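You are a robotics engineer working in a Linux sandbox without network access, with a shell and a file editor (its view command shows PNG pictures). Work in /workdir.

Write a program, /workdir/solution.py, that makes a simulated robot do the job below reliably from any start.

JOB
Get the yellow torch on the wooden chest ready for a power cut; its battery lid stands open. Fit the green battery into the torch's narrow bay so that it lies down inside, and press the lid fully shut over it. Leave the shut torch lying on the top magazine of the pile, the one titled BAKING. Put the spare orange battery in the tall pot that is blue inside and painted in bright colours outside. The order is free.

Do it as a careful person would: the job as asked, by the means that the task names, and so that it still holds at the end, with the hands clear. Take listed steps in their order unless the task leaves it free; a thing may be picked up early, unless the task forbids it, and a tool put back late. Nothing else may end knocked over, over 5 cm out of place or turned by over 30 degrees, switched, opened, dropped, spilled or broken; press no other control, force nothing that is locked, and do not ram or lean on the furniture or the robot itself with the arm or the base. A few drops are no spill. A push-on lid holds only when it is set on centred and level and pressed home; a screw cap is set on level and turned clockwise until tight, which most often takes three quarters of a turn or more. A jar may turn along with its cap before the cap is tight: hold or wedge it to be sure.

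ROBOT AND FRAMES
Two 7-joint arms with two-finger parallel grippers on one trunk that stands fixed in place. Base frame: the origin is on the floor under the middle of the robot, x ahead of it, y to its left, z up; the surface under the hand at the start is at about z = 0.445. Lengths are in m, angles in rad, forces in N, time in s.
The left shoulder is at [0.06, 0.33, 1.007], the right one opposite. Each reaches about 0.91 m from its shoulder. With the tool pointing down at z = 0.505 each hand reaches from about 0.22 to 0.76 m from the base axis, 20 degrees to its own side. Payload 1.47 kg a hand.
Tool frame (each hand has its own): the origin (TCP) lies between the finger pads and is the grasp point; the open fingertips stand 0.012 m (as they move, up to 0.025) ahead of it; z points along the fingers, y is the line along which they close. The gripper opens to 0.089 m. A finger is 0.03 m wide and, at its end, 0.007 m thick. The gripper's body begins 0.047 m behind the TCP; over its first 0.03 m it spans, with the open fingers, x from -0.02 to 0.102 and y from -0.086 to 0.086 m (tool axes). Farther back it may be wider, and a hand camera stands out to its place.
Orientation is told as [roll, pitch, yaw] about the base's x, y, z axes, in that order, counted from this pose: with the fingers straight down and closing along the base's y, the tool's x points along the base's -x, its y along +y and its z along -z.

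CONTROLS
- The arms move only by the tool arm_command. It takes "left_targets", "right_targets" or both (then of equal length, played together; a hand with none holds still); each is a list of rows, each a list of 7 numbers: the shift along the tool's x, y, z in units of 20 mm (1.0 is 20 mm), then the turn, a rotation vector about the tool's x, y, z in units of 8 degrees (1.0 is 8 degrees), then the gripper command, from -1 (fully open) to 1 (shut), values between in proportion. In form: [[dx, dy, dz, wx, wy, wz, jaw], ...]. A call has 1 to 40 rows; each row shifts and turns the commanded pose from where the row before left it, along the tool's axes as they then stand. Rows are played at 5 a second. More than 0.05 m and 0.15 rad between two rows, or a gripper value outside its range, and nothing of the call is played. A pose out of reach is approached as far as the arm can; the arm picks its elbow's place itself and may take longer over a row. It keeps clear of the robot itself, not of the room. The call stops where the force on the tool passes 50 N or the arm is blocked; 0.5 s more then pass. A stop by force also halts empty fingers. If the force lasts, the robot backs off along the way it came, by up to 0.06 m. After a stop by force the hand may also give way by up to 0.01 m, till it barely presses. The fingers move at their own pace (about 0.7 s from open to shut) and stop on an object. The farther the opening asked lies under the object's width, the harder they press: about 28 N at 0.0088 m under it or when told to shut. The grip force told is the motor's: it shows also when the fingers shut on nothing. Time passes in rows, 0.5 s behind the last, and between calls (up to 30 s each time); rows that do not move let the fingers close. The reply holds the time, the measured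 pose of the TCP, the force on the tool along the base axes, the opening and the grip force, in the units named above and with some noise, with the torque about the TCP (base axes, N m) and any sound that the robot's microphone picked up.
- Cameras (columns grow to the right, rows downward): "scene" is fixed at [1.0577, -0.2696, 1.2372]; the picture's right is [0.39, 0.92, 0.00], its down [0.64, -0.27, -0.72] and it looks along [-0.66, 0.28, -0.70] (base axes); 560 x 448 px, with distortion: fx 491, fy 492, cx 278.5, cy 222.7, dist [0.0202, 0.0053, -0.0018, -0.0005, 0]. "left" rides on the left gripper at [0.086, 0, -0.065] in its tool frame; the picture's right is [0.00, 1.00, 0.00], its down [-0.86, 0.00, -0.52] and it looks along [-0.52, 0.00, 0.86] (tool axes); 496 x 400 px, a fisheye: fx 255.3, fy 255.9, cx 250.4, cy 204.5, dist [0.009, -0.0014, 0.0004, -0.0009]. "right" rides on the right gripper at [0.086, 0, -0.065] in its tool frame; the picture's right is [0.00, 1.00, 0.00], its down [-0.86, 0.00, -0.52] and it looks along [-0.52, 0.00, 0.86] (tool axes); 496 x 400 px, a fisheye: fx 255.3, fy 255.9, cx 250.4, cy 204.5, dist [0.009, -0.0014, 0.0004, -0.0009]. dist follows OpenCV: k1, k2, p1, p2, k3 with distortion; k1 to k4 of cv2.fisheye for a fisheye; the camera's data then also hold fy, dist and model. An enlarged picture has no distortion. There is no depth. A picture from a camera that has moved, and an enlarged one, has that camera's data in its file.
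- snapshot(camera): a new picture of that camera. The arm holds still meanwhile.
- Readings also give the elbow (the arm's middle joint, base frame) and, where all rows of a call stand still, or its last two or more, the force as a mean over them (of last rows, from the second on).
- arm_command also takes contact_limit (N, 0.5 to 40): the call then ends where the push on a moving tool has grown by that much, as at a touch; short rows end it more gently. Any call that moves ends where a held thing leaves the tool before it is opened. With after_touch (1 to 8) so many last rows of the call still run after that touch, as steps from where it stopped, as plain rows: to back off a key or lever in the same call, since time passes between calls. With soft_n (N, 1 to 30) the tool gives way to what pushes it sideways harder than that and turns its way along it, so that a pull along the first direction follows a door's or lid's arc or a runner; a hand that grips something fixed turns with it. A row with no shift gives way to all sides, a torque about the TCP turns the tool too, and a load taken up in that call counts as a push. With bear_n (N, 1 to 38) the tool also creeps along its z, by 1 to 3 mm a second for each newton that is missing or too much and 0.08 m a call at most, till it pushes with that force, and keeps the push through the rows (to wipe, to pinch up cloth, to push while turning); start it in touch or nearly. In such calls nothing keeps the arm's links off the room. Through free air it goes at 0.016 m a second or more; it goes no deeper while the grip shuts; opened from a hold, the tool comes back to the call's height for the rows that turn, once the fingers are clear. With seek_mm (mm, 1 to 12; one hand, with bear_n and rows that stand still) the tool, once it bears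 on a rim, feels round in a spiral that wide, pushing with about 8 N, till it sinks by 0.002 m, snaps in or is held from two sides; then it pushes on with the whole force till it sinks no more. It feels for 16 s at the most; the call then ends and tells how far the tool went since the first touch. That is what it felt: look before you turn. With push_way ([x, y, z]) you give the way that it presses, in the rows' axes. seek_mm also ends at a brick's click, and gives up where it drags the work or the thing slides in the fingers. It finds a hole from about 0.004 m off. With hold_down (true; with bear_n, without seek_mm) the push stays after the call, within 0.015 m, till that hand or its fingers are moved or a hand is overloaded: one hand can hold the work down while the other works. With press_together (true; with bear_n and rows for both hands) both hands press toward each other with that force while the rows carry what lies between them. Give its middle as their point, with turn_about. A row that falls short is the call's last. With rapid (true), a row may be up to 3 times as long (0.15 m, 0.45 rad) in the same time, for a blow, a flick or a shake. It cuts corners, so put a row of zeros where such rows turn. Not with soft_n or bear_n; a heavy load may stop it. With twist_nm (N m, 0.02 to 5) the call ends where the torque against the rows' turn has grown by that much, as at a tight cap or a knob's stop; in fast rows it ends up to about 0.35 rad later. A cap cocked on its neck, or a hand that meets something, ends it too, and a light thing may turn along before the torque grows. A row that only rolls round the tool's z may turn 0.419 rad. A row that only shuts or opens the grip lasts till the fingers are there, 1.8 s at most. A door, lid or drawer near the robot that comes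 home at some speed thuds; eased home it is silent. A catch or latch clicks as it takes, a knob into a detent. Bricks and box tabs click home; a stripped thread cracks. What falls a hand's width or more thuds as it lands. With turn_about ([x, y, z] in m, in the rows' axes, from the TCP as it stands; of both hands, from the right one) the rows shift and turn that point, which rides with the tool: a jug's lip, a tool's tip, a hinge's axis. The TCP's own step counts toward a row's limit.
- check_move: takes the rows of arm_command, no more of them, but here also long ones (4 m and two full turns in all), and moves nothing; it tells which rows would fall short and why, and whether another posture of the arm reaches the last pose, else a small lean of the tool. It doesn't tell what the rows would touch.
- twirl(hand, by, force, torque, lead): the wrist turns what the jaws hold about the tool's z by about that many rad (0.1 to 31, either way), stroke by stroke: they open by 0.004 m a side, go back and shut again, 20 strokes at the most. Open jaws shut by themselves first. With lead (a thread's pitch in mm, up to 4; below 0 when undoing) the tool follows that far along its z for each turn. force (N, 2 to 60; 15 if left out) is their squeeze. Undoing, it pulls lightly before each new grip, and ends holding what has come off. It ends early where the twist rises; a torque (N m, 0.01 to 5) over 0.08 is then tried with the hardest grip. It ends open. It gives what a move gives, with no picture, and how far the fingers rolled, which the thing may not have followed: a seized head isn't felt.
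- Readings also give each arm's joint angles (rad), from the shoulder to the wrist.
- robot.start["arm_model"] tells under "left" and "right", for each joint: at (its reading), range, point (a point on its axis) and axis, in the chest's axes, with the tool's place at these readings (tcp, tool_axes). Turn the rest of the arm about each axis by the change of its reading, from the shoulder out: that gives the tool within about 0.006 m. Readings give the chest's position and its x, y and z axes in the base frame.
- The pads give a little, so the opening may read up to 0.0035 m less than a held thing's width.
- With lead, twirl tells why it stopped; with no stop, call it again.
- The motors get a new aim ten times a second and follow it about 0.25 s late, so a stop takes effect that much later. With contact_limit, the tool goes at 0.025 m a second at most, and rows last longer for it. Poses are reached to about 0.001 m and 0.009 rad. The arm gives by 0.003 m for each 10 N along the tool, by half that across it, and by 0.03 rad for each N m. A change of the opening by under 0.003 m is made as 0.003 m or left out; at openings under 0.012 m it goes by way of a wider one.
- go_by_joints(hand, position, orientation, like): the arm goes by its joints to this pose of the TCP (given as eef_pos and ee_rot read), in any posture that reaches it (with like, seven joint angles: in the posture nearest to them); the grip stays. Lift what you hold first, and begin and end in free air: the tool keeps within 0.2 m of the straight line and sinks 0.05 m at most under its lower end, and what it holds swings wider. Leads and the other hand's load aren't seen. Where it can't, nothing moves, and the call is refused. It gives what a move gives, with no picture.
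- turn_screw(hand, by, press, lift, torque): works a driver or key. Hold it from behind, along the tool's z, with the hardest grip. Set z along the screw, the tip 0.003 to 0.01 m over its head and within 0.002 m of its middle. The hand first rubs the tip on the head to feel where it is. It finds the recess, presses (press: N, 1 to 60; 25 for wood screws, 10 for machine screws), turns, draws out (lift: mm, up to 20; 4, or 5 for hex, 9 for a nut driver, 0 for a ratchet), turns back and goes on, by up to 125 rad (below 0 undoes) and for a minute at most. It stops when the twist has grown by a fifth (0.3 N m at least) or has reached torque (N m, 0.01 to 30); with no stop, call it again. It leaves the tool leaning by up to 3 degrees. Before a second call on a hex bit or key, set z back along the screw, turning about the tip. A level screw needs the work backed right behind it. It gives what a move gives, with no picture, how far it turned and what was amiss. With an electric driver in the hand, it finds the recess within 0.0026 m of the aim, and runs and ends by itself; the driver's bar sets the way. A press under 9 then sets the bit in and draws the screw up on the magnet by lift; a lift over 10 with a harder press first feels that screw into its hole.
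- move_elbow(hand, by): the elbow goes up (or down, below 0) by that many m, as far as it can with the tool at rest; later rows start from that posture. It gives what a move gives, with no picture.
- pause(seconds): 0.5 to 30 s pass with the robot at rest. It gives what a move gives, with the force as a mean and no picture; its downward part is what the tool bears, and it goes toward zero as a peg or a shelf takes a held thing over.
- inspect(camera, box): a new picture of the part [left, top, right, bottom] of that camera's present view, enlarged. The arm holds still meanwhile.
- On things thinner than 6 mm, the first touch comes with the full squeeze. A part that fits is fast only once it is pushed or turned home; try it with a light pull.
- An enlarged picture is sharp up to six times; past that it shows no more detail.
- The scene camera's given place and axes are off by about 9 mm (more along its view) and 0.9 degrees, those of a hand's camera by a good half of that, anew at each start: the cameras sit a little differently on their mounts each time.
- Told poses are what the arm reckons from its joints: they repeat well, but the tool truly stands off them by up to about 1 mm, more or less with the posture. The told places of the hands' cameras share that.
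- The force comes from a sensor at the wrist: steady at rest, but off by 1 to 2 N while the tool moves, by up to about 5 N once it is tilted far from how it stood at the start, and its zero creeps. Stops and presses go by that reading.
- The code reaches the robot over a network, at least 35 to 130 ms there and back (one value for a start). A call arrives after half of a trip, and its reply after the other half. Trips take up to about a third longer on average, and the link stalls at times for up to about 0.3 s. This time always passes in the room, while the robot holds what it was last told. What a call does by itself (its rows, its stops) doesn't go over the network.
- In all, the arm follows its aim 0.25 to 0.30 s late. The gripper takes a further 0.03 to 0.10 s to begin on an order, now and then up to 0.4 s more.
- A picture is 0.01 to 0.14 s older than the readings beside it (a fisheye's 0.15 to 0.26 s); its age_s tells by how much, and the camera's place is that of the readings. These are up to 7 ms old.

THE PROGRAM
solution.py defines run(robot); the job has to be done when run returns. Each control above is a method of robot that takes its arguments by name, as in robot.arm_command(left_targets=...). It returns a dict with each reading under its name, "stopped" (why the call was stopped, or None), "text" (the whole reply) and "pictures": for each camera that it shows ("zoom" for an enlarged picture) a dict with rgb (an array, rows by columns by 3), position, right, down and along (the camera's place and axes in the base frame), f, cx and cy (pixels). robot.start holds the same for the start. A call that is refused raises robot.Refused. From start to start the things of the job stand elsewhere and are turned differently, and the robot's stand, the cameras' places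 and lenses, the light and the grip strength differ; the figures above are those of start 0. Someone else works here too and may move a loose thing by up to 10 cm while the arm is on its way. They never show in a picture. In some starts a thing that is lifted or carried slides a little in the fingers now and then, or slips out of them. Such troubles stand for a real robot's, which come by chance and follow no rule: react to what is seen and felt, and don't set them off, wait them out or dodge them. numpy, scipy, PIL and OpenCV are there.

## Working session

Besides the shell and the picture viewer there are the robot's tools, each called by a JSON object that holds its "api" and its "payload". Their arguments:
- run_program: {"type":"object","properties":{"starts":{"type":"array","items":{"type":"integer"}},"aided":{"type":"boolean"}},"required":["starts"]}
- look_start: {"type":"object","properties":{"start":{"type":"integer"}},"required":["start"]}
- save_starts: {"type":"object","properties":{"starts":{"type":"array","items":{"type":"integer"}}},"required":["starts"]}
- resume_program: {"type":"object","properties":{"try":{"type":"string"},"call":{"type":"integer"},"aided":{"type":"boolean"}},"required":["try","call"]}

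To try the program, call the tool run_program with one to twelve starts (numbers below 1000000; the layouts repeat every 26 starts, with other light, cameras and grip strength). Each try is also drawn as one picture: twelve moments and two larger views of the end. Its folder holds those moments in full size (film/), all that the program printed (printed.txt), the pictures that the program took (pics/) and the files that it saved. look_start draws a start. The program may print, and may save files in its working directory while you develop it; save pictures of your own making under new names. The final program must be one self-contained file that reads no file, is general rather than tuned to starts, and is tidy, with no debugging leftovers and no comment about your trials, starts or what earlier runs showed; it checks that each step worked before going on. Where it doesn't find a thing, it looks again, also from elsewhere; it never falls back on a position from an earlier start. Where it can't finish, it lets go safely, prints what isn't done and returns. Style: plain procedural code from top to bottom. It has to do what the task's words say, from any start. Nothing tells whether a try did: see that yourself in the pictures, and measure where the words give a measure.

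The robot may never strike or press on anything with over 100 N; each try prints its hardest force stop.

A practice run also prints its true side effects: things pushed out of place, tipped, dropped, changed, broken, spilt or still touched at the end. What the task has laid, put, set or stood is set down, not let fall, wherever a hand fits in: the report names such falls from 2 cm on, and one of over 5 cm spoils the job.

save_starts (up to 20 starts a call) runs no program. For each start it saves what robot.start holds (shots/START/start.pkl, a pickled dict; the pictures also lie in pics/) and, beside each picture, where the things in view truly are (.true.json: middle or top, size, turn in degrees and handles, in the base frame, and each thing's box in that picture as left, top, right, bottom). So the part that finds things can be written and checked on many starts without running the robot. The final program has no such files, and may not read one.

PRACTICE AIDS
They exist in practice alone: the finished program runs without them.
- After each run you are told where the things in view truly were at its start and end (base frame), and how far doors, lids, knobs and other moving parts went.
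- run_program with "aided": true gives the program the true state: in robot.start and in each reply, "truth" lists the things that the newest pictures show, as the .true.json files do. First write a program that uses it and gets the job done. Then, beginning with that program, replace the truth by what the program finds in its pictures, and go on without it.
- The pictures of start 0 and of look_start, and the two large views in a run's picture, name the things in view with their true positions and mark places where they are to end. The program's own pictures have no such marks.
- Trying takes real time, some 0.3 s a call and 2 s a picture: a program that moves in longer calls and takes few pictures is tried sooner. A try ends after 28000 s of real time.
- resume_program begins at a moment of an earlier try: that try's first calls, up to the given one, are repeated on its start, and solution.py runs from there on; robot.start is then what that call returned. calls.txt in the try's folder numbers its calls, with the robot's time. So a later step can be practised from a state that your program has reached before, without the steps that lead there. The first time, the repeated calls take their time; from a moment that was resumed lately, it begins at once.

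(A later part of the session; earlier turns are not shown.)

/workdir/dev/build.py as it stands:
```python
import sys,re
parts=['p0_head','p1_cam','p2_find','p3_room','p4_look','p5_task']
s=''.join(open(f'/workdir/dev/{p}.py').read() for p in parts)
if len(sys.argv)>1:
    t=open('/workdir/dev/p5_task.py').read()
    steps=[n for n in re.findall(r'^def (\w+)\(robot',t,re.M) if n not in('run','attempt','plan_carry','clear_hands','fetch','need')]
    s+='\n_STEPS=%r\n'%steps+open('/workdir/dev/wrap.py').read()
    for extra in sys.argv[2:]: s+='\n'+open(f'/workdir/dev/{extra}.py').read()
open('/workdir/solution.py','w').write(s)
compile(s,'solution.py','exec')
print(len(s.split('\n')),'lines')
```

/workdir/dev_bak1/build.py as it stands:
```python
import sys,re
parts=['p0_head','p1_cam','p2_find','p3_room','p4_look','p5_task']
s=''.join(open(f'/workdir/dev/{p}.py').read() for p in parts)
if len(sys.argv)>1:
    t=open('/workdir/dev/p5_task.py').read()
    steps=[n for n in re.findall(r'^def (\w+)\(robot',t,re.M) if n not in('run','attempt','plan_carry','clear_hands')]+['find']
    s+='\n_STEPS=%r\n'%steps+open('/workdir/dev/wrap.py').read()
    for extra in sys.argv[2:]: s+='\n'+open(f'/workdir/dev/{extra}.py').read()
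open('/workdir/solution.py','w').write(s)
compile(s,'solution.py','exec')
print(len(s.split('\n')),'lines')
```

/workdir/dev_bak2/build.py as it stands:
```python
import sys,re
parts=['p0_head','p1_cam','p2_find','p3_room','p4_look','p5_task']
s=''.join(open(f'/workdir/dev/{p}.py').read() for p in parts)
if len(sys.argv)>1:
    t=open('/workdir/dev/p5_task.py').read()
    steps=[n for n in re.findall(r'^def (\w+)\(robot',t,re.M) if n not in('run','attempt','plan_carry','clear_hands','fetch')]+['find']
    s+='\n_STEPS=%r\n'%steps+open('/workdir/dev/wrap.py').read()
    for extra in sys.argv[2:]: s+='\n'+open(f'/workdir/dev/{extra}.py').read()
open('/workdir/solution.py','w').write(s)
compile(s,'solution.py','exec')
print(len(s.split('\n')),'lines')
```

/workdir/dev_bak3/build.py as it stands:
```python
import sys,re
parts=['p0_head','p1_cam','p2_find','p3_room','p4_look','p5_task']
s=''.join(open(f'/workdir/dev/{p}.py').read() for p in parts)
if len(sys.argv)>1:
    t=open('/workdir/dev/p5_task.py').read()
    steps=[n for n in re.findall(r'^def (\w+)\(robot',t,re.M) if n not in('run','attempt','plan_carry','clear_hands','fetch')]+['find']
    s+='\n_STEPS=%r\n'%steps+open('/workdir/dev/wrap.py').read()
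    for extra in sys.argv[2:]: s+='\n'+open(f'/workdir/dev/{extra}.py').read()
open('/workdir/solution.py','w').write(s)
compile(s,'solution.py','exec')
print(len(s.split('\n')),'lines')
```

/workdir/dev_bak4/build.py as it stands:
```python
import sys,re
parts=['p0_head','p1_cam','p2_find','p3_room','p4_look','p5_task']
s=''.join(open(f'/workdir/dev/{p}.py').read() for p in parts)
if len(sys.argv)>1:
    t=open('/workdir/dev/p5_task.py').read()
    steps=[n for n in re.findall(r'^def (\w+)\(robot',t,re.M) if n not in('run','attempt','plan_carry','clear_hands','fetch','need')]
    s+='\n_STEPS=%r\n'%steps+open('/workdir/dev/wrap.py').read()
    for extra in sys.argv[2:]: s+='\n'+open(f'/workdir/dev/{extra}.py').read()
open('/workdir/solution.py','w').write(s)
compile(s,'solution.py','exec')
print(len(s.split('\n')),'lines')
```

{"api": "run_program", "payload": {"starts": [207,206], "aided": true}}

```text
start 207: the program ran to its end; ended at 507 s after 373 calls; force stops 0; side effects: none; picture: runs/046_start207/film.png
truly, at the start (base frame, m): rechargeable battery middle [0.648, 0.034, 0.461], turned -141.0 degrees; battery bay of the torch top [0.452, 0.117, 0.45], turned -11.0 degrees; battery lid of the torch middle [0.462, 0.165, 0.532], turned to 100.0 degrees (shut 0.0, open 100.0); torch middle [0.449, 0.097, 0.473], turned -11.0 degrees; magazine middle [0.485, 0.344, 0.479], turned 91.0 degrees; rechargeable battery middle [0.641, -0.19, 0.461], turned -10.0 degrees; painted pot middle [0.376, -0.194, 0.52], turned -51.0 degrees; magazine middle [0.485, 0.339, 0.471], turned 98.0 degrees; magazine middle [0.485, 0.337, 0.464], turned 90.0 degrees; magazine middle [0.485, 0.344, 0.456], turned 96.0 degrees; magazine middle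 [0.485, 0.34, 0.449], turned 94.0 degrees
truly, at the end (base frame, m): rechargeable battery middle [0.487, 0.366, 0.503], turned 2.0 degrees; battery bay of the torch top [0.486, 0.366, 0.487], turned 2.0 degrees; battery lid of the torch middle [0.486, 0.365, 0.528], turned to -0.0 degrees (shut 0.0, open 100.0); torch middle [0.486, 0.346, 0.51], turned 2.0 degrees; magazine middle [0.485, 0.344, 0.479], turned 91.0 degrees; painted pot middle [0.376, -0.194, 0.52], turned -51.0 degrees; tv remote mute key middle [0.452, 0.6, 0.466], slid to -0.0 (shut 0.0, open 0.002); tv remote channel up key middle [0.418, 0.6, 0.466], slid to -0.0 (shut 0.0, open 0.002); tv remote power key middle [0.382, 0.6, 0.466], slid to -0.0 (shut 0.0, open 0.002); tv remote middle [0.47, 0.6, 0.455], turned 90.0 degrees; torch switch middle [0.488, 0.308, 0.548], turned to -0.0 degrees (shut 0.0, open 50.0); disc player remote eject key middle [0.472, 0.69, 0.466], slid to -0.0 (shut 0.0, open 0.002); disc player remote stop key middle [0.438, 0.69, 0.466], slid to -0.0 (shut 0.0, open 0.002); disc player remote play key middle [0.402, 0.69, 0.466], slid to -0.0 (shut 0.0, open 0.002); disc player remote middle [0.49, 0.69, 0.455], turned 90.0 degrees; magazine middle [0.485, 0.339, 0.471], turned 98.0 degrees
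truly, parts that move: battery lid of the torch turns from 0 (shut) to 100 (open) degrees: 100 at the start, -0 to 100 on the way, -0 at the end; tv remote mute key slides from 0 (shut) to 2 (open) mm: -0 at the start, -0 to -0 on the way, -0 at the end; tv remote channel up key slides from 0 (shut) to 2 (open) mm: -0 at the start, -0 to -0 on the way, -0 at the end; tv remote power key slides from 0 (shut) to 2 (open) mm: -0 at the start, -0 to -0 on the way, -0 at the end; disc player remote eject key slides from 0 (shut) to 2 (open) mm: -0 at the start, -0 to -0 on the way, -0 at the end; disc player remote stop key slides from 0 (shut) to 2 (open) mm: -0 at the start, -0 to -0 on the way, -0 at the end; disc player remote play key slides from 0 (shut) to 2 (open) mm: -0 at the start, -0 to -0 on the way, -0 at the end; torch switch turns from 0 (shut) to 50 (open) degrees: -0 at the start, -0 to -0 on the way, -0 at the end
survey_chest: the left hand finds no way
pot_orange: the orange is not where it was
pot_orange: the orange slipped out of the fingers
fit_green: the green slipped out of the fingers
fit_green: the green slipped out of the fingers
The job is done.

start 206: the program ran to its end; ended at 481 s after 307 calls; force stops 0; side effects: none; picture: runs/046_start206/film.png
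truly, at the start (base frame, m): rechargeable battery middle [0.661, -0.068, 0.461], turned 5.0 degrees; battery bay of the torch top [0.437, -0.067, 0.45], turned -164.0 degrees; battery lid of the torch middle [0.451, -0.114, 0.532], turned to 100.0 degrees (shut 0.0, open 100.0); torch middle [0.432, -0.047, 0.473], turned -164.0 degrees; magazine middle [0.533, 0.244, 0.479], turned 91.0 degrees; rechargeable battery middle [0.574, -0.197, 0.461], turned 24.0 degrees; painted pot middle [0.569, -0.083, 0.52], turned 2.0 degrees; magazine middle [0.533, 0.239, 0.471], turned 98.0 degrees; torch switch middle [0.421, -0.01, 0.51], turned to -0.0 degrees (shut 0.0, open 50.0); magazine middle [0.533, 0.237, 0.464], turned 90.0 degrees; magazine middle [0.533, 0.244, 0.456], turned 96.0 degrees; magazine middle [0.533, 0.24, 0.449], turned 94.0 degrees; chest lid middle [0.49, 0.19, 0.428], turned to -0.0 degrees (shut 0.0, open 98.0)
truly, at the end (base frame, m): rechargeable battery middle [0.53, 0.262, 0.504], turned 4.0 degrees; battery bay of the torch top [0.533, 0.262, 0.487], turned 4.0 degrees; battery lid of the torch middle [0.533, 0.261, 0.528], turned to -0.0 degrees (shut 0.0, open 100.0); torch middle [0.534, 0.242, 0.51], turned 4.0 degrees; magazine middle [0.533, 0.244, 0.479], turned 91.0 degrees; painted pot middle [0.564, -0.081, 0.52], turned 12.0 degrees; tv remote channel up key middle [0.466, 0.5, 0.466], slid to -0.0 (shut 0.0, open 0.002); tv remote power key middle [0.43, 0.5, 0.466], slid to -0.0 (shut 0.0, open 0.002); tv remote mute key middle [0.5, 0.5, 0.466], slid to -0.0 (shut 0.0, open 0.002); disc player remote play key middle [0.45, 0.59, 0.466], slid to -0.0 (shut 0.0, open 0.002); disc player remote stop key middle [0.486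, 0.59, 0.466], slid to -0.0 (shut 0.0, open 0.002); disc player remote eject key middle [0.52, 0.59, 0.466], slid to -0.0 (shut 0.0, open 0.002); tv remote middle [0.518, 0.5, 0.455], turned 90.0 degrees; disc player remote middle [0.538, 0.59, 0.455], turned 90.0 degrees; torch switch middle [0.536, 0.204, 0.548], turned to -0.0 degrees (shut 0.0, open 50.0); magazine middle [0.533, 0.239, 0.471], turned 98.0 degrees
truly, parts that move: battery lid of the torch turns from 0 (shut) to 100 (open) degrees: 100 at the start, -0 to 100 on the way, -0 at the end; torch switch turns from 0 (shut) to 50 (open) degrees: -0 at the start, -0 to -0 on the way, -0 at the end; chest lid turns from 0 (shut) to 98 (open) degrees: -0 at the start, -0 to -0 on the way, -0 at the end; tv remote mute key slides from 0 (shut) to 2 (open) mm: -0 at the start, -0 to -0 on the way, -0 at the end; tv remote channel up key slides from 0 (shut) to 2 (open) mm: -0 at the start, -0 to -0 on the way, -0 at the end; tv remote power key slides from 0 (shut) to 2 (open) mm: -0 at the start, -0 to -0 on the way, -0 at the end; disc player remote play key slides from 0 (shut) to 2 (open) mm: -0 at the start, -0 to -0 on the way, -0 at the end; disc player remote stop key slides from 0 (shut) to 2 (open) mm: -0 at the start, -0 to -0 on the way, -0 at the end
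fit_green: the green lay where the fingers could not take it
lay_torch: the torch slipped out of the fingers
The job is done.
```

```bash
cd /workdir && python dev/build.py; head -12 runs/046_start207/log.txt | cut -c1-420; grep -n -B7 -A4 "passed its" runs/046_start207/log.txt | cut -c1-330; echo; grep -n -B14 "!! grasp" runs/046_start206/log.txt | cut -c1-250
```

```text
1577 lines
   0.0 == survey_chest
   3.2    #1 joints r [460.0 -530.3 719.7 | -177.7 0.0 0.2] q(-47,26,18,133,-19,24,-15) None
   3.2    #2 check: left hand would fall short: row 4, 5, 6 (row 4: joint 6, 7 at its end (1 is at the shoulder); short by 0.003 m and 0.105 rad; another posture of the arm reaches the last pose)
   3.2    #3 check: left hand would fall short: row 5, 6 (row 5: joint 7 at its end (1 is at the shoulder); short by 0.033 m and 1.414 rad; another posture of the arm reaches the last pose)
   3.2 !! survey_chest the left hand finds no way
   3.2 == take_stock
   3.2 == park_hands
   7.3    #4 joints l [459.2 530.1 719.7 | 177.8 0.0 0.2] q(-47,25,18,133,-19,24,-15) None
  12.5    #6 r n23 [489.9 -169.6 759.6 | -25.8 -0.0 -0.1] F [0.0, -0.3, 0.1] w 0.0887 q(-35,34,55,128,-45,40,-102) 
  13.6    #8 truth r[0.648, 0.034, 0.461]/-141.0/0 lid 100.0 t[0.449, 0.097, 0.473]/-11.0/0 r[0.641, -0.19, 0.461]/-10.0/0 p[0.376, -0.194, 0.52]/-51.0/0
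  17.1    #10 r n14 [499.4 0.4 720.3 | -108.9 0.2 -0.3] F [-0.2, -0.2, -0.2] w 0.0887 q(6,44,33,107,-36,40,-10) 
  18.2    #12 truth r[0.648, 0.034, 0.461]/-141.0/0 lid 100.0 t[0.449, 0.097, 0.473]/-11.0/0 r[0.641, -0.19, 0.461]/-10.0/0 p[0.376, -0.194, 0.52]/-51.0/0
```

```bash
cd /workdir && cmp solution.py final_v4.py && echo "solution.py is the clean build"; tail -75 runs/045_start207/calls.txt | awk '{printf "%s:%s:%s  ", $1,$2,substr($4,1,5)} END {print ""}'; echo; grep -n -A16 "== press" runs/046_start207/log.txt | grep -v "truth\|search" | cut -c1-190 | head -30; grep -n "== carry_pot\|truth" runs/046_start206/log.txt | grep -o "^[0-9]*: *[0-9.]* \|== carry_pot\|p\[[^]]*\]/[-0-9.]*/[0-9]*" | grep "p\[\|carry" | uniq | tr '\n' ' '
```

```text
solution.py is the clean build
131:176.2:arm_c  132:176.7:check  133:185.3:arm_c  134:189.7:arm_c  135:190.8:pause  136:190.8:snaps  137:190.9:inspe  138:192.4:arm_c  139:193.5:pause  140:193.6:snaps  141:193.6:inspe  142:194.9:arm_c  143:195.7:arm_c  144:196.4:arm_c  145:198.2:arm_c  146:199.6:arm_c  147:201.1:arm_c  148:202.4:arm_c  149:203.4:arm_c  150:205.6:go_by  151:205.7:check  152:210.2:arm_c  153:211.3:pause  154:211.4:snaps  155:211.6:inspe  156:213.0:arm_c  157:214.3:arm_c  158:216.2:arm_c  159:224.3:arm_c  160:225.8:arm_c  161:225.9:check  162:227.6:arm_c  163:228.8:pause  164:228.8:snaps  165:230.3:arm_c  166:233.5:arm_c  167:239.0:arm_c  168:240.5:arm_c  169:240.6:check  170:243.1:arm_c  171:244.2:pause  172:244.3:snaps  173:245.8:arm_c  174:247.8:arm_c  175:251.6:arm_c  176:254.3:arm_c  177:255.6:arm_c  178:256.6:arm_c  179:261.3:go_by  180:261.3:check  181:261.4:check  182:266.3:arm_c  183:267.4:pause  184:267.5:snaps  185:269.5:arm_c  186:270.7:pause  187:270.7:snaps  188:271.7:arm_c  189:275.9:arm_c  190:277.6:arm_c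  191:278.9:arm_c  192:279.0:check  193:280.7:arm_c  194:280.9:check  195:284.8:arm_c  196:290.6:arm_c  197:291.7:pause  198:292.8:arm_c  199:294.5:arm_c  200:295.8:arm_c  201:296.9:arm_c  202:298.1:pause  203:298.1:snaps  204:299.2:arm_c  205:301.0:go_by  

336: 419.7 == press right
337- 421.4    #324 r n1 [455.2 132.7 659.6 | -280.8 0.2 0.1] F [0.0, 0.2, -0.3] w 0.0 q(50,54,-0,90,0,36,150) 
338- 422.7    #325 r n3 [454.6 118.1 552.0 | -281.3 0.2 0.2] F [0.1, -0.3, -0.3] w 0.0 q(48,69,0,83,-1,28,150) 
339- 424.4    #326 r n17 [454.4 118.1 543.1 | -281.3 0.2 0.2] F [0.4, -0.4, 0.6] w 0.0 q(48,70,0,82,-0,28,150) stopped in row 5 (right hand): the force on the tool changed by as much as was 
340- 433.3    #327 r n40 [457.3 121.1 505.7 | -281.4 0.0 0.1] F [0.3, -0.5, 1.1] w 0.0 q(49,77,-0,75,0,28,150) stopped in row 40 (right hand): the force on the tool changed by as much as was
341- 435.4    #328 r n4 [457.7 120.8 659.2 | -281.4 -0.1 0.0] F [0.0, 0.1, 0.1] w 0.0 q(50,53,-1,92,2,35,149) 
342- 435.4 == shut_lid
343- 435.4 == come_over_torch
344- 438.0    #330 r n3 [457.2 132.4 659.9 | -281.3 -0.1 0.1] F [0.1, 0.1, 0.0] w 0.0887 q(51,54,-1,89,2,36,150) 
347- 440.8    #333 r n1 [457.9 132.1 659.8 | -281.4 -0.1 0.1] F [0.3, -0.2, 0.0] w 0.0 q(50,54,-1,89,2,36,150) 
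348- 443.3    #334 r n9 [472.8 210.3 564.9 | -280.9 -0.1 0.1] F [0.2, -0.3, -0.2] w 0.0 q(54,85,-2,47,3,48,153) 
349- 448.8    #335 r n25 [456.3 126.0 536.7 | -280.9 -0.1 0.0] F [0.0, 0.1, 0.2] w 0.0 q(49,72,-0,79,0,29,150) 
350- 450.3    #336 r n4 [456.1 125.7 659.4 | -280.9 -0.1 0.0] F [0.4, 0.4, 0.2] w 0.0 q(50,53,-1,92,1,35,149) 
351- 450.3 == come_over_torch
352- 452.1    #338 r n3 [458.0 136.1 659.6 | -280.9 -0.1 0.1] F [0.2, -0.3, 0.0] w 0.0887 q(50,55,-1,89,1,37,150) 
--
355: 453.3 == press right
356- 454.9    #341 r n1 [458.0 136.1 659.7 | -280.9 -0.1 0.0] F [0.0, -0.1, -0.4] w 0.0 q(50,55,-1,89,1,37,150) 
357- 456.2    #342 r n3 [452.5 101.9 568.7 | -282.1 0.0 -0.1] F [-0.1, -0.1, 0.1] w 0.0 q(48,64,-0,90,1,26,149) 
358- 460.0    #343 r n17 [453.1 102.9 529.4 | -282.1 0.0 -0.1] F [-0.1, -0.2, 1.3] w 0.0 q(48,71,-1,84,1,25,149) stopped in row 16 (right hand): the force on the tool changed by as much as w
359- 463.1    #344 r n21 [454.0 102.3 525.4 | -282.1 -0.1 -0.1] F [0.5, -1.3, 2.5] w 0.0 q(48,72,-1,84,1,25,149) stopped in row 13 (right hand): the force on the tool changed by as much as w
360- 464.7    #345 r n4 [452.3 102.4 659.7 | -282.1 -0.1 -0.2] F [0.1, -0.2, 0.3] w 0.0 q(49,50,-2,98,3,32,148) 
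361- 464.7 == lay_torch
362- 465.7    #346 r n2 [452.9 101.5 718.8 | -282.1 0.0 -0.1] F [0.3, -0.2, -0.4] w 0.0 q(50,42,-3,100,3,38,148) 
363- 469.6    #347 joints r [460.3 -529.8 720.4 | -177.8 0.0 0.0] q(-47,26,19,133,-20,24,-14) None
364- 469.6   plan torch ('left', '[8.0 0.0 31.6 | -0.0 0.0 0.0]', 'end', '[485.8 350.7 514.1 | 91.9 0.0 0.0]') 0.0s
365- 469.6 == pick_up left torch
366- 469.6 == approach left torch
367- 473.9    #350 l n16 [454.0 108.4 660.6 | 77.8 0.0 0.0] F [-0.1, -0.1, 0.0] w 0.0887 q(-8,42,32,126,-53,26,-35) 
370- 476.4    #353 l n3 [455.9 110.4 562.0 | 77.9 0.0 0.0] F [-0.6, -0.4, 0.1] w 0.084 q(1,58,20,115,-65,19,-27) 
p[0.569, -0.083, 0.52]/2.0/0 == carry_pot p[0.569, -0.083, 0.52]/2.0/0 p[0.484, -0.167, 0.52]/7.0/0 == carry_pot p[0.484, -0.167, 0.52]/7.0/0 p[0.564, -0.081, 0.52]/12.0/0 
```

```bash
cd /workdir && cat > solution.py <<'E'
def run(robot):
    print(robot.start['stopped'])
    print(robot.start['text'][:900])
E
```

```text
(no output)
```

{"api": "resume_program", "payload": {"try": "045_start207", "call": 177}}

```text
start 207: the program ran to its end; ended at 256 s after 0 calls; force stops 1, the hardest at 50 N; side effects: none; picture: runs/047_start207/film.png
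truly, at the start (base frame, m): rechargeable battery middle [0.648, 0.034, 0.461], turned -141.0 degrees; battery bay of the torch top [0.452, 0.117, 0.45], turned -11.0 degrees; battery lid of the torch middle [0.462, 0.165, 0.532], turned to 100.0 degrees (shut 0.0, open 100.0); torch middle [0.449, 0.097, 0.473], turned -11.0 degrees; magazine middle [0.485, 0.344, 0.479], turned 91.0 degrees; rechargeable battery middle [0.641, -0.19, 0.461], turned -10.0 degrees; painted pot middle [0.376, -0.194, 0.52], turned -51.0 degrees; magazine middle [0.485, 0.339, 0.471], turned 98.0 degrees; magazine middle [0.485, 0.337, 0.464], turned 90.0 degrees; magazine middle [0.485, 0.344, 0.456], turned 96.0 degrees; magazine middle [0.485, 0.34, 0.449], turned 94.0 degrees
truly, at the end (base frame, m): rechargeable battery middle [0.46, 0.122, 0.466], turned -11.0 degrees; battery bay of the torch top [0.457, 0.123, 0.45], turned -11.0 degrees; battery lid of the torch middle [0.456, 0.121, 0.491], turned to -0.0 degrees (shut 0.0, open 100.0); torch middle [0.453, 0.103, 0.473], turned -11.0 degrees; magazine middle [0.485, 0.344, 0.479], turned 91.0 degrees; rechargeable battery middle [0.379, -0.195, 0.465], turned 8.0 degrees; painted pot middle [0.376, -0.194, 0.52], turned -51.0 degrees; torch switch middle [0.446, 0.065, 0.51], turned to -0.0 degrees (shut 0.0, open 50.0); chest lid middle [0.54, 0.19, 0.428], turned to -0.0 degrees (shut 0.0, open 98.0); tv remote mute key middle [0.452, 0.6, 0.466], slid to -0.0 (shut 0.0, open 0.002); tv remote channel up key middle [0.418, 0.6, 0.466], slid to -0.0 (shut 0.0, open 0.002); tv remote middle [0.47, 0.6, 0.455], turned 90.0 degrees; tv remote power key middle [0.382, 0.6, 0.466], slid to -0.0 (shut 0.0, open 0.002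); disc player remote eject key middle [0.472, 0.69, 0.466], slid to -0.0 (shut 0.0, open 0.002); disc player remote stop key middle [0.438, 0.69, 0.466], slid to -0.0 (shut 0.0, open 0.002); magazine middle [0.485, 0.339, 0.471], turned 98.0 degrees
truly, parts that move: battery lid of the torch turns from 0 (shut) to 100 (open) degrees: 100 at the start, -0 to 100 on the way, -0 at the end; tv remote mute key slides from 0 (shut) to 2 (open) mm: -0 at the start, -0 to -0 on the way, -0 at the end; tv remote channel up key slides from 0 (shut) to 2 (open) mm: -0 at the start, -0 to -0 on the way, -0 at the end; tv remote power key slides from 0 (shut) to 2 (open) mm: -0 at the start, -0 to -0 on the way, -0 at the end; disc player remote eject key slides from 0 (shut) to 2 (open) mm: -0 at the start, -0 to -0 on the way, -0 at the end; disc player remote stop key slides from 0 (shut) to 2 (open) mm: -0 at the start, -0 to -0 on the way, -0 at the end; disc player remote play key slides from 0 (shut) to 2 (open) mm: -0 at the start, -0 to -0 on the way, -0 at the end; torch switch turns from 0 (shut) to 50 (open) degrees: -0 at the start, -0 to -0 on the way, -0 at the end
None
clock: 255.6
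left_eef_pos: [0.461, 0.5293, 0.7199]
left_ee_rot: [0.003, -0.002, 3.096]
left_ft_force: [-0.3, 0.1, 0.0]
left_ft_torque: [-0.02, -0.04, 0.0]
left_opening: 0.0415
left_finger_force: 0.0
left_joint angles: [-0.864, 0.457, 0.363, 2.307, -0.377, 0.433, -0.234]
left_elbow: [0.187, 0.4499, 1.2478]
right_eef_pos: [0.4521, 0.101, 0.6584]
right_ee_rot: [-0.002, 0.0, 1.358]
right_ft_force: [0.0, -0.1, -0.5]
right_ft_torque: [0.01, 0.01, 0.0]
right_opening: 0.0
right_finger_force: 22.5
right_joint angles: [0.913, 0.88, -0.084, 1.705, 0.119, 0.56, 2.541]
right_elbow: [0.2219, -0.1279, 1.1542]
right joints allow a turn about the tool's z of: [1.047, -6.283]
chest position: [0.0003, 0.0, 1.0071]
chest axes: [[1.0, 0.0, -0.0001], [0.0, 1.0, 0.0], [0.0001, 0.0, 1.0]]
stops so far: 1, the hardest at 50 N
```

```bash
cd /workdir && python dev/build.py && cmp solution.py final_v4.py && echo restored
```

```text
1577 lines
restored
```

```bash
cd /workdir && cat > solution.py <<'E'
def run(robot):
    print(robot.start['stopped'])
    print([line for line in robot.start['text'].split('\n') if 'right_e' in line or 'right_ft' in line or 'stop' in line or 'heard' in line])
E
```

```text
(no output)
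```

{"api": "resume_program", "payload": {"try": "045_start207", "call": 176}}

```text
start 207: the program ran to its end; ended at 254 s after 0 calls; force stops 1, the hardest at 50 N; side effects: torch lid is still touched; picture: runs/048_start207/film.png
truly, at the start (base frame, m): rechargeable battery middle [0.648, 0.034, 0.461], turned -141.0 degrees; battery bay of the torch top [0.452, 0.117, 0.45], turned -11.0 degrees; battery lid of the torch middle [0.462, 0.165, 0.532], turned to 100.0 degrees (shut 0.0, open 100.0); torch middle [0.449, 0.097, 0.473], turned -11.0 degrees; magazine middle [0.485, 0.344, 0.479], turned 91.0 degrees; rechargeable battery middle [0.641, -0.19, 0.461], turned -10.0 degrees; painted pot middle [0.376, -0.194, 0.52], turned -51.0 degrees; magazine middle [0.485, 0.339, 0.471], turned 98.0 degrees; magazine middle [0.485, 0.337, 0.464], turned 90.0 degrees; magazine middle [0.485, 0.344, 0.456], turned 96.0 degrees; magazine middle [0.485, 0.34, 0.449], turned 94.0 degrees
truly, at the end (base frame, m): rechargeable battery middle [0.46, 0.122, 0.466], turned -11.0 degrees; battery bay of the torch top [0.457, 0.123, 0.45], turned -11.0 degrees; battery lid of the torch middle [0.456, 0.121, 0.49], turned to -0.0 degrees (shut 0.0, open 100.0); torch middle [0.453, 0.103, 0.473], turned -11.0 degrees; magazine middle [0.485, 0.344, 0.479], turned 91.0 degrees; rechargeable battery middle [0.379, -0.195, 0.465], turned 8.0 degrees; painted pot middle [0.376, -0.194, 0.52], turned -51.0 degrees; torch switch middle [0.446, 0.065, 0.51], turned to -0.0 degrees (shut 0.0, open 50.0); chest lid middle [0.54, 0.19, 0.428], turned to -0.0 degrees (shut 0.0, open 98.0); magazine middle [0.485, 0.337, 0.464], turned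 90.0 degrees; magazine middle [0.485, 0.339, 0.471], turned 98.0 degrees; magazine middle [0.485, 0.34, 0.449], turned 94.0 degrees; magazine middle [0.485, 0.344, 0.456], turned 96.0 degrees; tv remote mute key middle [0.452, 0.6, 0.466], slid to -0.0 (shut 0.0, open 0.002); tv remote channel up key middle [0.418, 0.6, 0.466], slid to -0.0 (shut 0.0, open 0.002); tv remote middle [0.47, 0.6, 0.455], turned 90.0 degrees
truly, parts that move: battery lid of the torch turns from 0 (shut) to 100 (open) degrees: 100 at the start, -0 to 100 on the way, -0 at the end; tv remote mute key slides from 0 (shut) to 2 (open) mm: -0 at the start, -0 to -0 on the way, -0 at the end; tv remote channel up key slides from 0 (shut) to 2 (open) mm: -0 at the start, -0 to -0 on the way, -0 at the end; tv remote power key slides from 0 (shut) to 2 (open) mm: -0 at the start, -0 to -0 on the way, -0 at the end; disc player remote eject key slides from 0 (shut) to 2 (open) mm: -0 at the start, -0 to -0 on the way, -0 at the end; disc player remote stop key slides from 0 (shut) to 2 (open) mm: -0 at the start, -0 to -0 on the way, -0 at the end; disc player remote play key slides from 0 (shut) to 2 (open) mm: -0 at the start, -0 to -0 on the way, -0 at the end; torch switch turns from 0 (shut) to 50 (open) degrees: -0 at the start, -0 to -0 on the way, -0 at the end
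stopped in row 11 (right hand): the force on the tool passed its limit at 50 N (the readings are from after the stop); the commanded pose is now the measured one
['right_eef_pos: [0.4528, 0.1011, 0.5254]', 'right_ee_rot: [-0.002, -0.002, 1.358]', 'right_ft_force: [0.0, -0.6, 1.1]', 'right_ft_torque: [0.01, 0.04, 0.0]', 'right_elbow: [0.2489, -0.1049, 1.0512]', 'heard: click', 'stops so far: 1, the hardest at 50 N', 'stopped in row 11 (right hand): the force on the tool passed its limit at 50 N (the readings are from after the stop); the commanded pose is now the measured one']
```

```bash
cd /workdir && python dev/build.py && cmp solution.py final_v4.py && echo restored
```

```text
1577 lines
restored
```

```bash
cd /workdir; grep -h -o "passed its limit at [0-9]* N" runs/*/log.txt | sort | uniq -c; grep -l "passed its limit" runs/*/log.txt; echo "clicks logged: $(grep -l 'heard: click' runs/*/log.txt | wc -l)"; grep -H "passed its limit" runs/*/log.txt | cut -c1-150; python - <<'E'
import glob,re
n={}
for f in sorted(glob.glob('/workdir/runs/*/log.txt')):
    L=open(f).read().split('\n')
    for i,l in enumerate(L):
        if 'heard: click' in l:
            k=0
            while i-k>0 and '== press' not in L[i-k]: k+=1
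            n[k-3]=n.get(k-3,0)+1
print('press step in which the click came (1 = 20 N):',n)
E
```

```text
     14 passed its limit at 50 N
      4 passed its limit at 60 N
      2 passed its limit at 61 N
      6 passed its limit at 62 N
      2 passed its limit at 64 N
      2 passed its limit at 66 N
      2 passed its limit at 67 N
      2 passed its limit at 68 N
      4 passed its limit at 69 N
      2 passed its limit at 70 N
      2 passed its limit at 71 N
      4 passed its limit at 74 N
      2 passed its limit at 75 N
runs/010_start0/log.txt
runs/014_start4/log.txt
runs/024_start55/log.txt
clicks logged: 40
runs/010_start0/log.txt:  69.2    #56 r n10 [467.1 -240.5 563.4 | -210.3 0.4 1.1] F [-0.8, 1.4, 3.5] w 0.0326 stopped in row 9 (right hand): the force
runs/010_start0/log.txt:  70.8 !! put_down the right hand was stopped: stopped in row 9 (right hand): the force on the tool passed its limit at 75 N (
runs/010_start0/log.txt:  75.5    #61 r n9 [467.0 -241.4 563.7 | -210.7 0.3 1.7] F [-0.1, 0.6, 0.5] w 0.0326 stopped in row 8 (right hand): the force 
runs/010_start0/log.txt:  77.0 !! put_down the right hand was stopped: stopped in row 8 (right hand): the force on the tool passed its limit at 62 N (
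runs/010_start0/log.txt:  81.5    #66 r n9 [461.7 -240.7 563.7 | -210.6 0.0 0.2] F [0.1, 0.5, 0.9] w 0.0326 stopped in row 7 (right hand): the force o
runs/010_start0/log.txt:  83.0 !! put_down the right hand was stopped: stopped in row 7 (right hand): the force on the tool passed its limit at 50 N (
runs/010_start0/log.txt:  87.7    #71 r n9 [467.8 -242.1 563.7 | -211.1 -0.2 1.7] F [0.2, -0.1, 1.7] w 0.0326 stopped in row 8 (right hand): the force
runs/010_start0/log.txt:  89.3 !! put_down the right hand was stopped: stopped in row 8 (right hand): the force on the tool passed its limit at 66 N (
runs/010_start0/log.txt:  94.0    #76 r n9 [466.4 -241.2 563.4 | -211.3 0.5 1.5] F [0.3, 0.6, 0.0] w 0.0326 stopped in row 8 (right hand): the force o
runs/010_start0/log.txt:  95.5 !! put_down the right hand was stopped: stopped in row 8 (right hand): the force on the tool passed its limit at 61 N (
runs/010_start0/log.txt: 100.2    #81 r n9 [466.7 -241.6 563.3 | -211.4 0.2 1.5] F [0.5, 0.3, 0.3] w 0.0323 stopped in row 8 (right hand): the force o
runs/010_start0/log.txt: 101.8 !! put_down the right hand was stopped: stopped in row 8 (right hand): the force on the tool passed its limit at 62 N (
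runs/010_start0/log.txt: 106.7    #86 r n9 [465.8 -240.8 563.1 | -211.8 0.3 1.6] F [-0.5, 0.0, 4.6] w 0.0323 stopped in row 8 (right hand): the force 
runs/010_start0/log.txt: 108.3 !! put_down the right hand was stopped: stopped in row 8 (right hand): the force on the tool passed its limit at 69 N (
runs/010_start0/log.txt: 112.8    #91 r n9 [460.0 -239.4 563.6 | -211.8 0.0 -0.2] F [-0.1, 0.3, 1.8] w 0.0323 stopped in row 7 (right hand): the force
runs/010_start0/log.txt: 114.3 !! put_down the right hand was stopped: stopped in row 7 (right hand): the force on the tool passed its limit at 50 N (
runs/010_start0/log.txt: 119.0    #96 r n9 [466.9 -241.6 563.0 | -212.1 0.3 1.7] F [-0.1, 0.1, 0.6] w 0.032 stopped in row 8 (right hand): the force o
runs/010_start0/log.txt: 120.6 !! put_down the right hand was stopped: stopped in row 8 (right hand): the force on the tool passed its limit at 74 N (
runs/010_start0/log.txt: 125.2    #101 r n9 [465.1 -242.6 563.2 | -212.6 0.5 1.4] F [-0.9, 0.6, 4.0] w 0.0317 stopped in row 8 (right hand): the force
runs/010_start0/log.txt: 126.8 !! put_down the right hand was stopped: stopped in row 8 (right hand): the force on the tool passed its limit at 71 N (
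runs/010_start0/log.txt: 131.3    #106 r n9 [465.5 -242.1 563.2 | -212.9 0.1 1.5] F [0.8, -0.9, 1.1] w 0.0317 stopped in row 8 (right hand): the force
runs/010_start0/log.txt: 132.9 !! put_down the right hand was stopped: stopped in row 8 (right hand): the force on the tool passed its limit at 69 N (
runs/010_start0/log.txt: 137.5    #111 r n9 [463.7 -241.4 562.8 | -213.2 0.3 1.1] F [0.2, -0.2, -0.3] w 0.0317 stopped in row 8 (right hand): the forc
runs/010_start0/log.txt: 139.0 !! put_down the right hand was stopped: stopped in row 8 (right hand): the force on the tool passed its limit at 60 N (
runs/010_start0/log.txt: 143.5    #116 r n9 [459.3 -239.8 563.0 | -213.1 0.1 0.0] F [-0.2, -0.3, -0.6] w 0.0317 stopped in row 7 (right hand): the for
runs/010_start0/log.txt: 145.0 !! put_down the right hand was stopped: stopped in row 7 (right hand): the force on the tool passed its limit at 50 N (
runs/010_start0/log.txt: 149.6    #121 r n9 [465.9 -242.8 562.9 | -213.6 -0.2 1.6] F [0.5, -0.9, 1.7] w 0.0317 stopped in row 8 (right hand): the forc
runs/010_start0/log.txt: 151.2 !! put_down the right hand was stopped: stopped in row 8 (right hand): the force on the tool passed its limit at 68 N (
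runs/010_start0/log.txt: 155.7    #126 r n9 [460.0 -239.0 563.0 | -213.4 0.1 -0.2] F [-0.3, -0.1, 1.0] w 0.0314 stopped in row 7 (right hand): the for
runs/010_start0/log.txt: 157.2 !! put_down the right hand was stopped: stopped in row 7 (right hand): the force on the tool passed its limit at 50 N (
runs/010_start0/log.txt: 161.8    #131 r n9 [461.0 -241.1 562.8 | -213.3 0.2 -0.1] F [0.0, 0.2, -0.6] w 0.0314 stopped in row 7 (right hand): the forc
runs/010_start0/log.txt: 163.3 !! put_down the right hand was stopped: stopped in row 7 (right hand): the force on the tool passed its limit at 50 N (
runs/010_start0/log.txt: 168.0    #136 r n9 [466.1 -242.4 562.6 | -213.6 0.1 1.5] F [-0.8, -0.5, 5.6] w 0.0314 stopped in row 8 (right hand): the forc
runs/010_start0/log.txt: 169.6 !! put_down the right hand was stopped: stopped in row 8 (right hand): the force on the tool passed its limit at 70 N (
runs/010_start0/log.txt: 174.3    #141 r n9 [462.4 -241.3 562.7 | -213.8 0.0 0.8] F [-0.1, -0.4, 0.3] w 0.0314 stopped in row 8 (right hand): the forc
runs/010_start0/log.txt: 175.8 !! put_down the right hand was stopped: stopped in row 8 (right hand): the force on the tool passed its limit at 62 N (
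runs/010_start0/log.txt: 180.5    #146 r n9 [463.5 -241.7 562.7 | -214.1 0.0 1.0] F [0.4, -0.2, 0.8] w 0.0314 stopped in row 8 (right hand): the force
runs/010_start0/log.txt: 182.0 !! put_down the right hand was stopped: stopped in row 8 (right hand): the force on the tool passed its limit at 64 N (
runs/010_start0/log.txt: 186.7    #151 r n9 [463.0 -241.3 563.3 | -214.3 0.2 0.7] F [0.6, -0.3, -0.2] w 0.0314 stopped in row 8 (right hand): the forc
runs/010_start0/log.txt: 188.3 !! put_down the right hand was stopped: stopped in row 8 (right hand): the force on the tool passed its limit at 74 N (
runs/010_start0/log.txt: 192.9    #156 r n9 [464.6 -241.6 562.7 | -214.3 0.0 1.0] F [-0.2, 0.4, 3.6] w 0.0314 stopped in row 8 (right hand): the force
runs/010_start0/log.txt: 194.5 !! put_down the right hand was stopped: stopped in row 8 (right hand): the force on the tool passed its limit at 60 N (
runs/010_start0/log.txt: 199.0    #161 r n9 [459.6 -240.0 562.7 | -214.3 0.1 -0.1] F [-0.1, -0.6, 1.1] w 0.0314 stopped in row 7 (right hand): the for
runs/010_start0/log.txt: 200.6 !! put_down the right hand was stopped: stopped in row 7 (right hand): the force on the tool passed its limit at 50 N (
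runs/010_start0/log.txt: 205.1    #166 r n9 [464.5 -241.5 562.9 | -214.5 0.1 1.1] F [-0.2, -0.6, 0.4] w 0.0314 stopped in row 8 (right hand): the forc
runs/010_start0/log.txt: 206.6 !! put_down the right hand was stopped: stopped in row 8 (right hand): the force on the tool passed its limit at 67 N (
runs/014_start4/log.txt: 172.9    #123 r n21 [503.5 32.2 525.3 | -132.0 0.2 0.6] F [0.3, -0.3, 1.5] w 0.0 stopped in row 12 (right hand): the force on
runs/024_start55/log.txt: 162.7    #119 r n21 [502.8 113.8 525.6 | -187.7 -0.3 0.2] F [0.4, 0.3, 1.0] w 0.0 q(30,81,21,67,-36,37,71) stopped in row 10
press step in which the click came (1 = 20 N): {1: 40}
```

```bash
cd /workdir && cmp solution.py final_v4.py && echo clean
```

```text
clean
```

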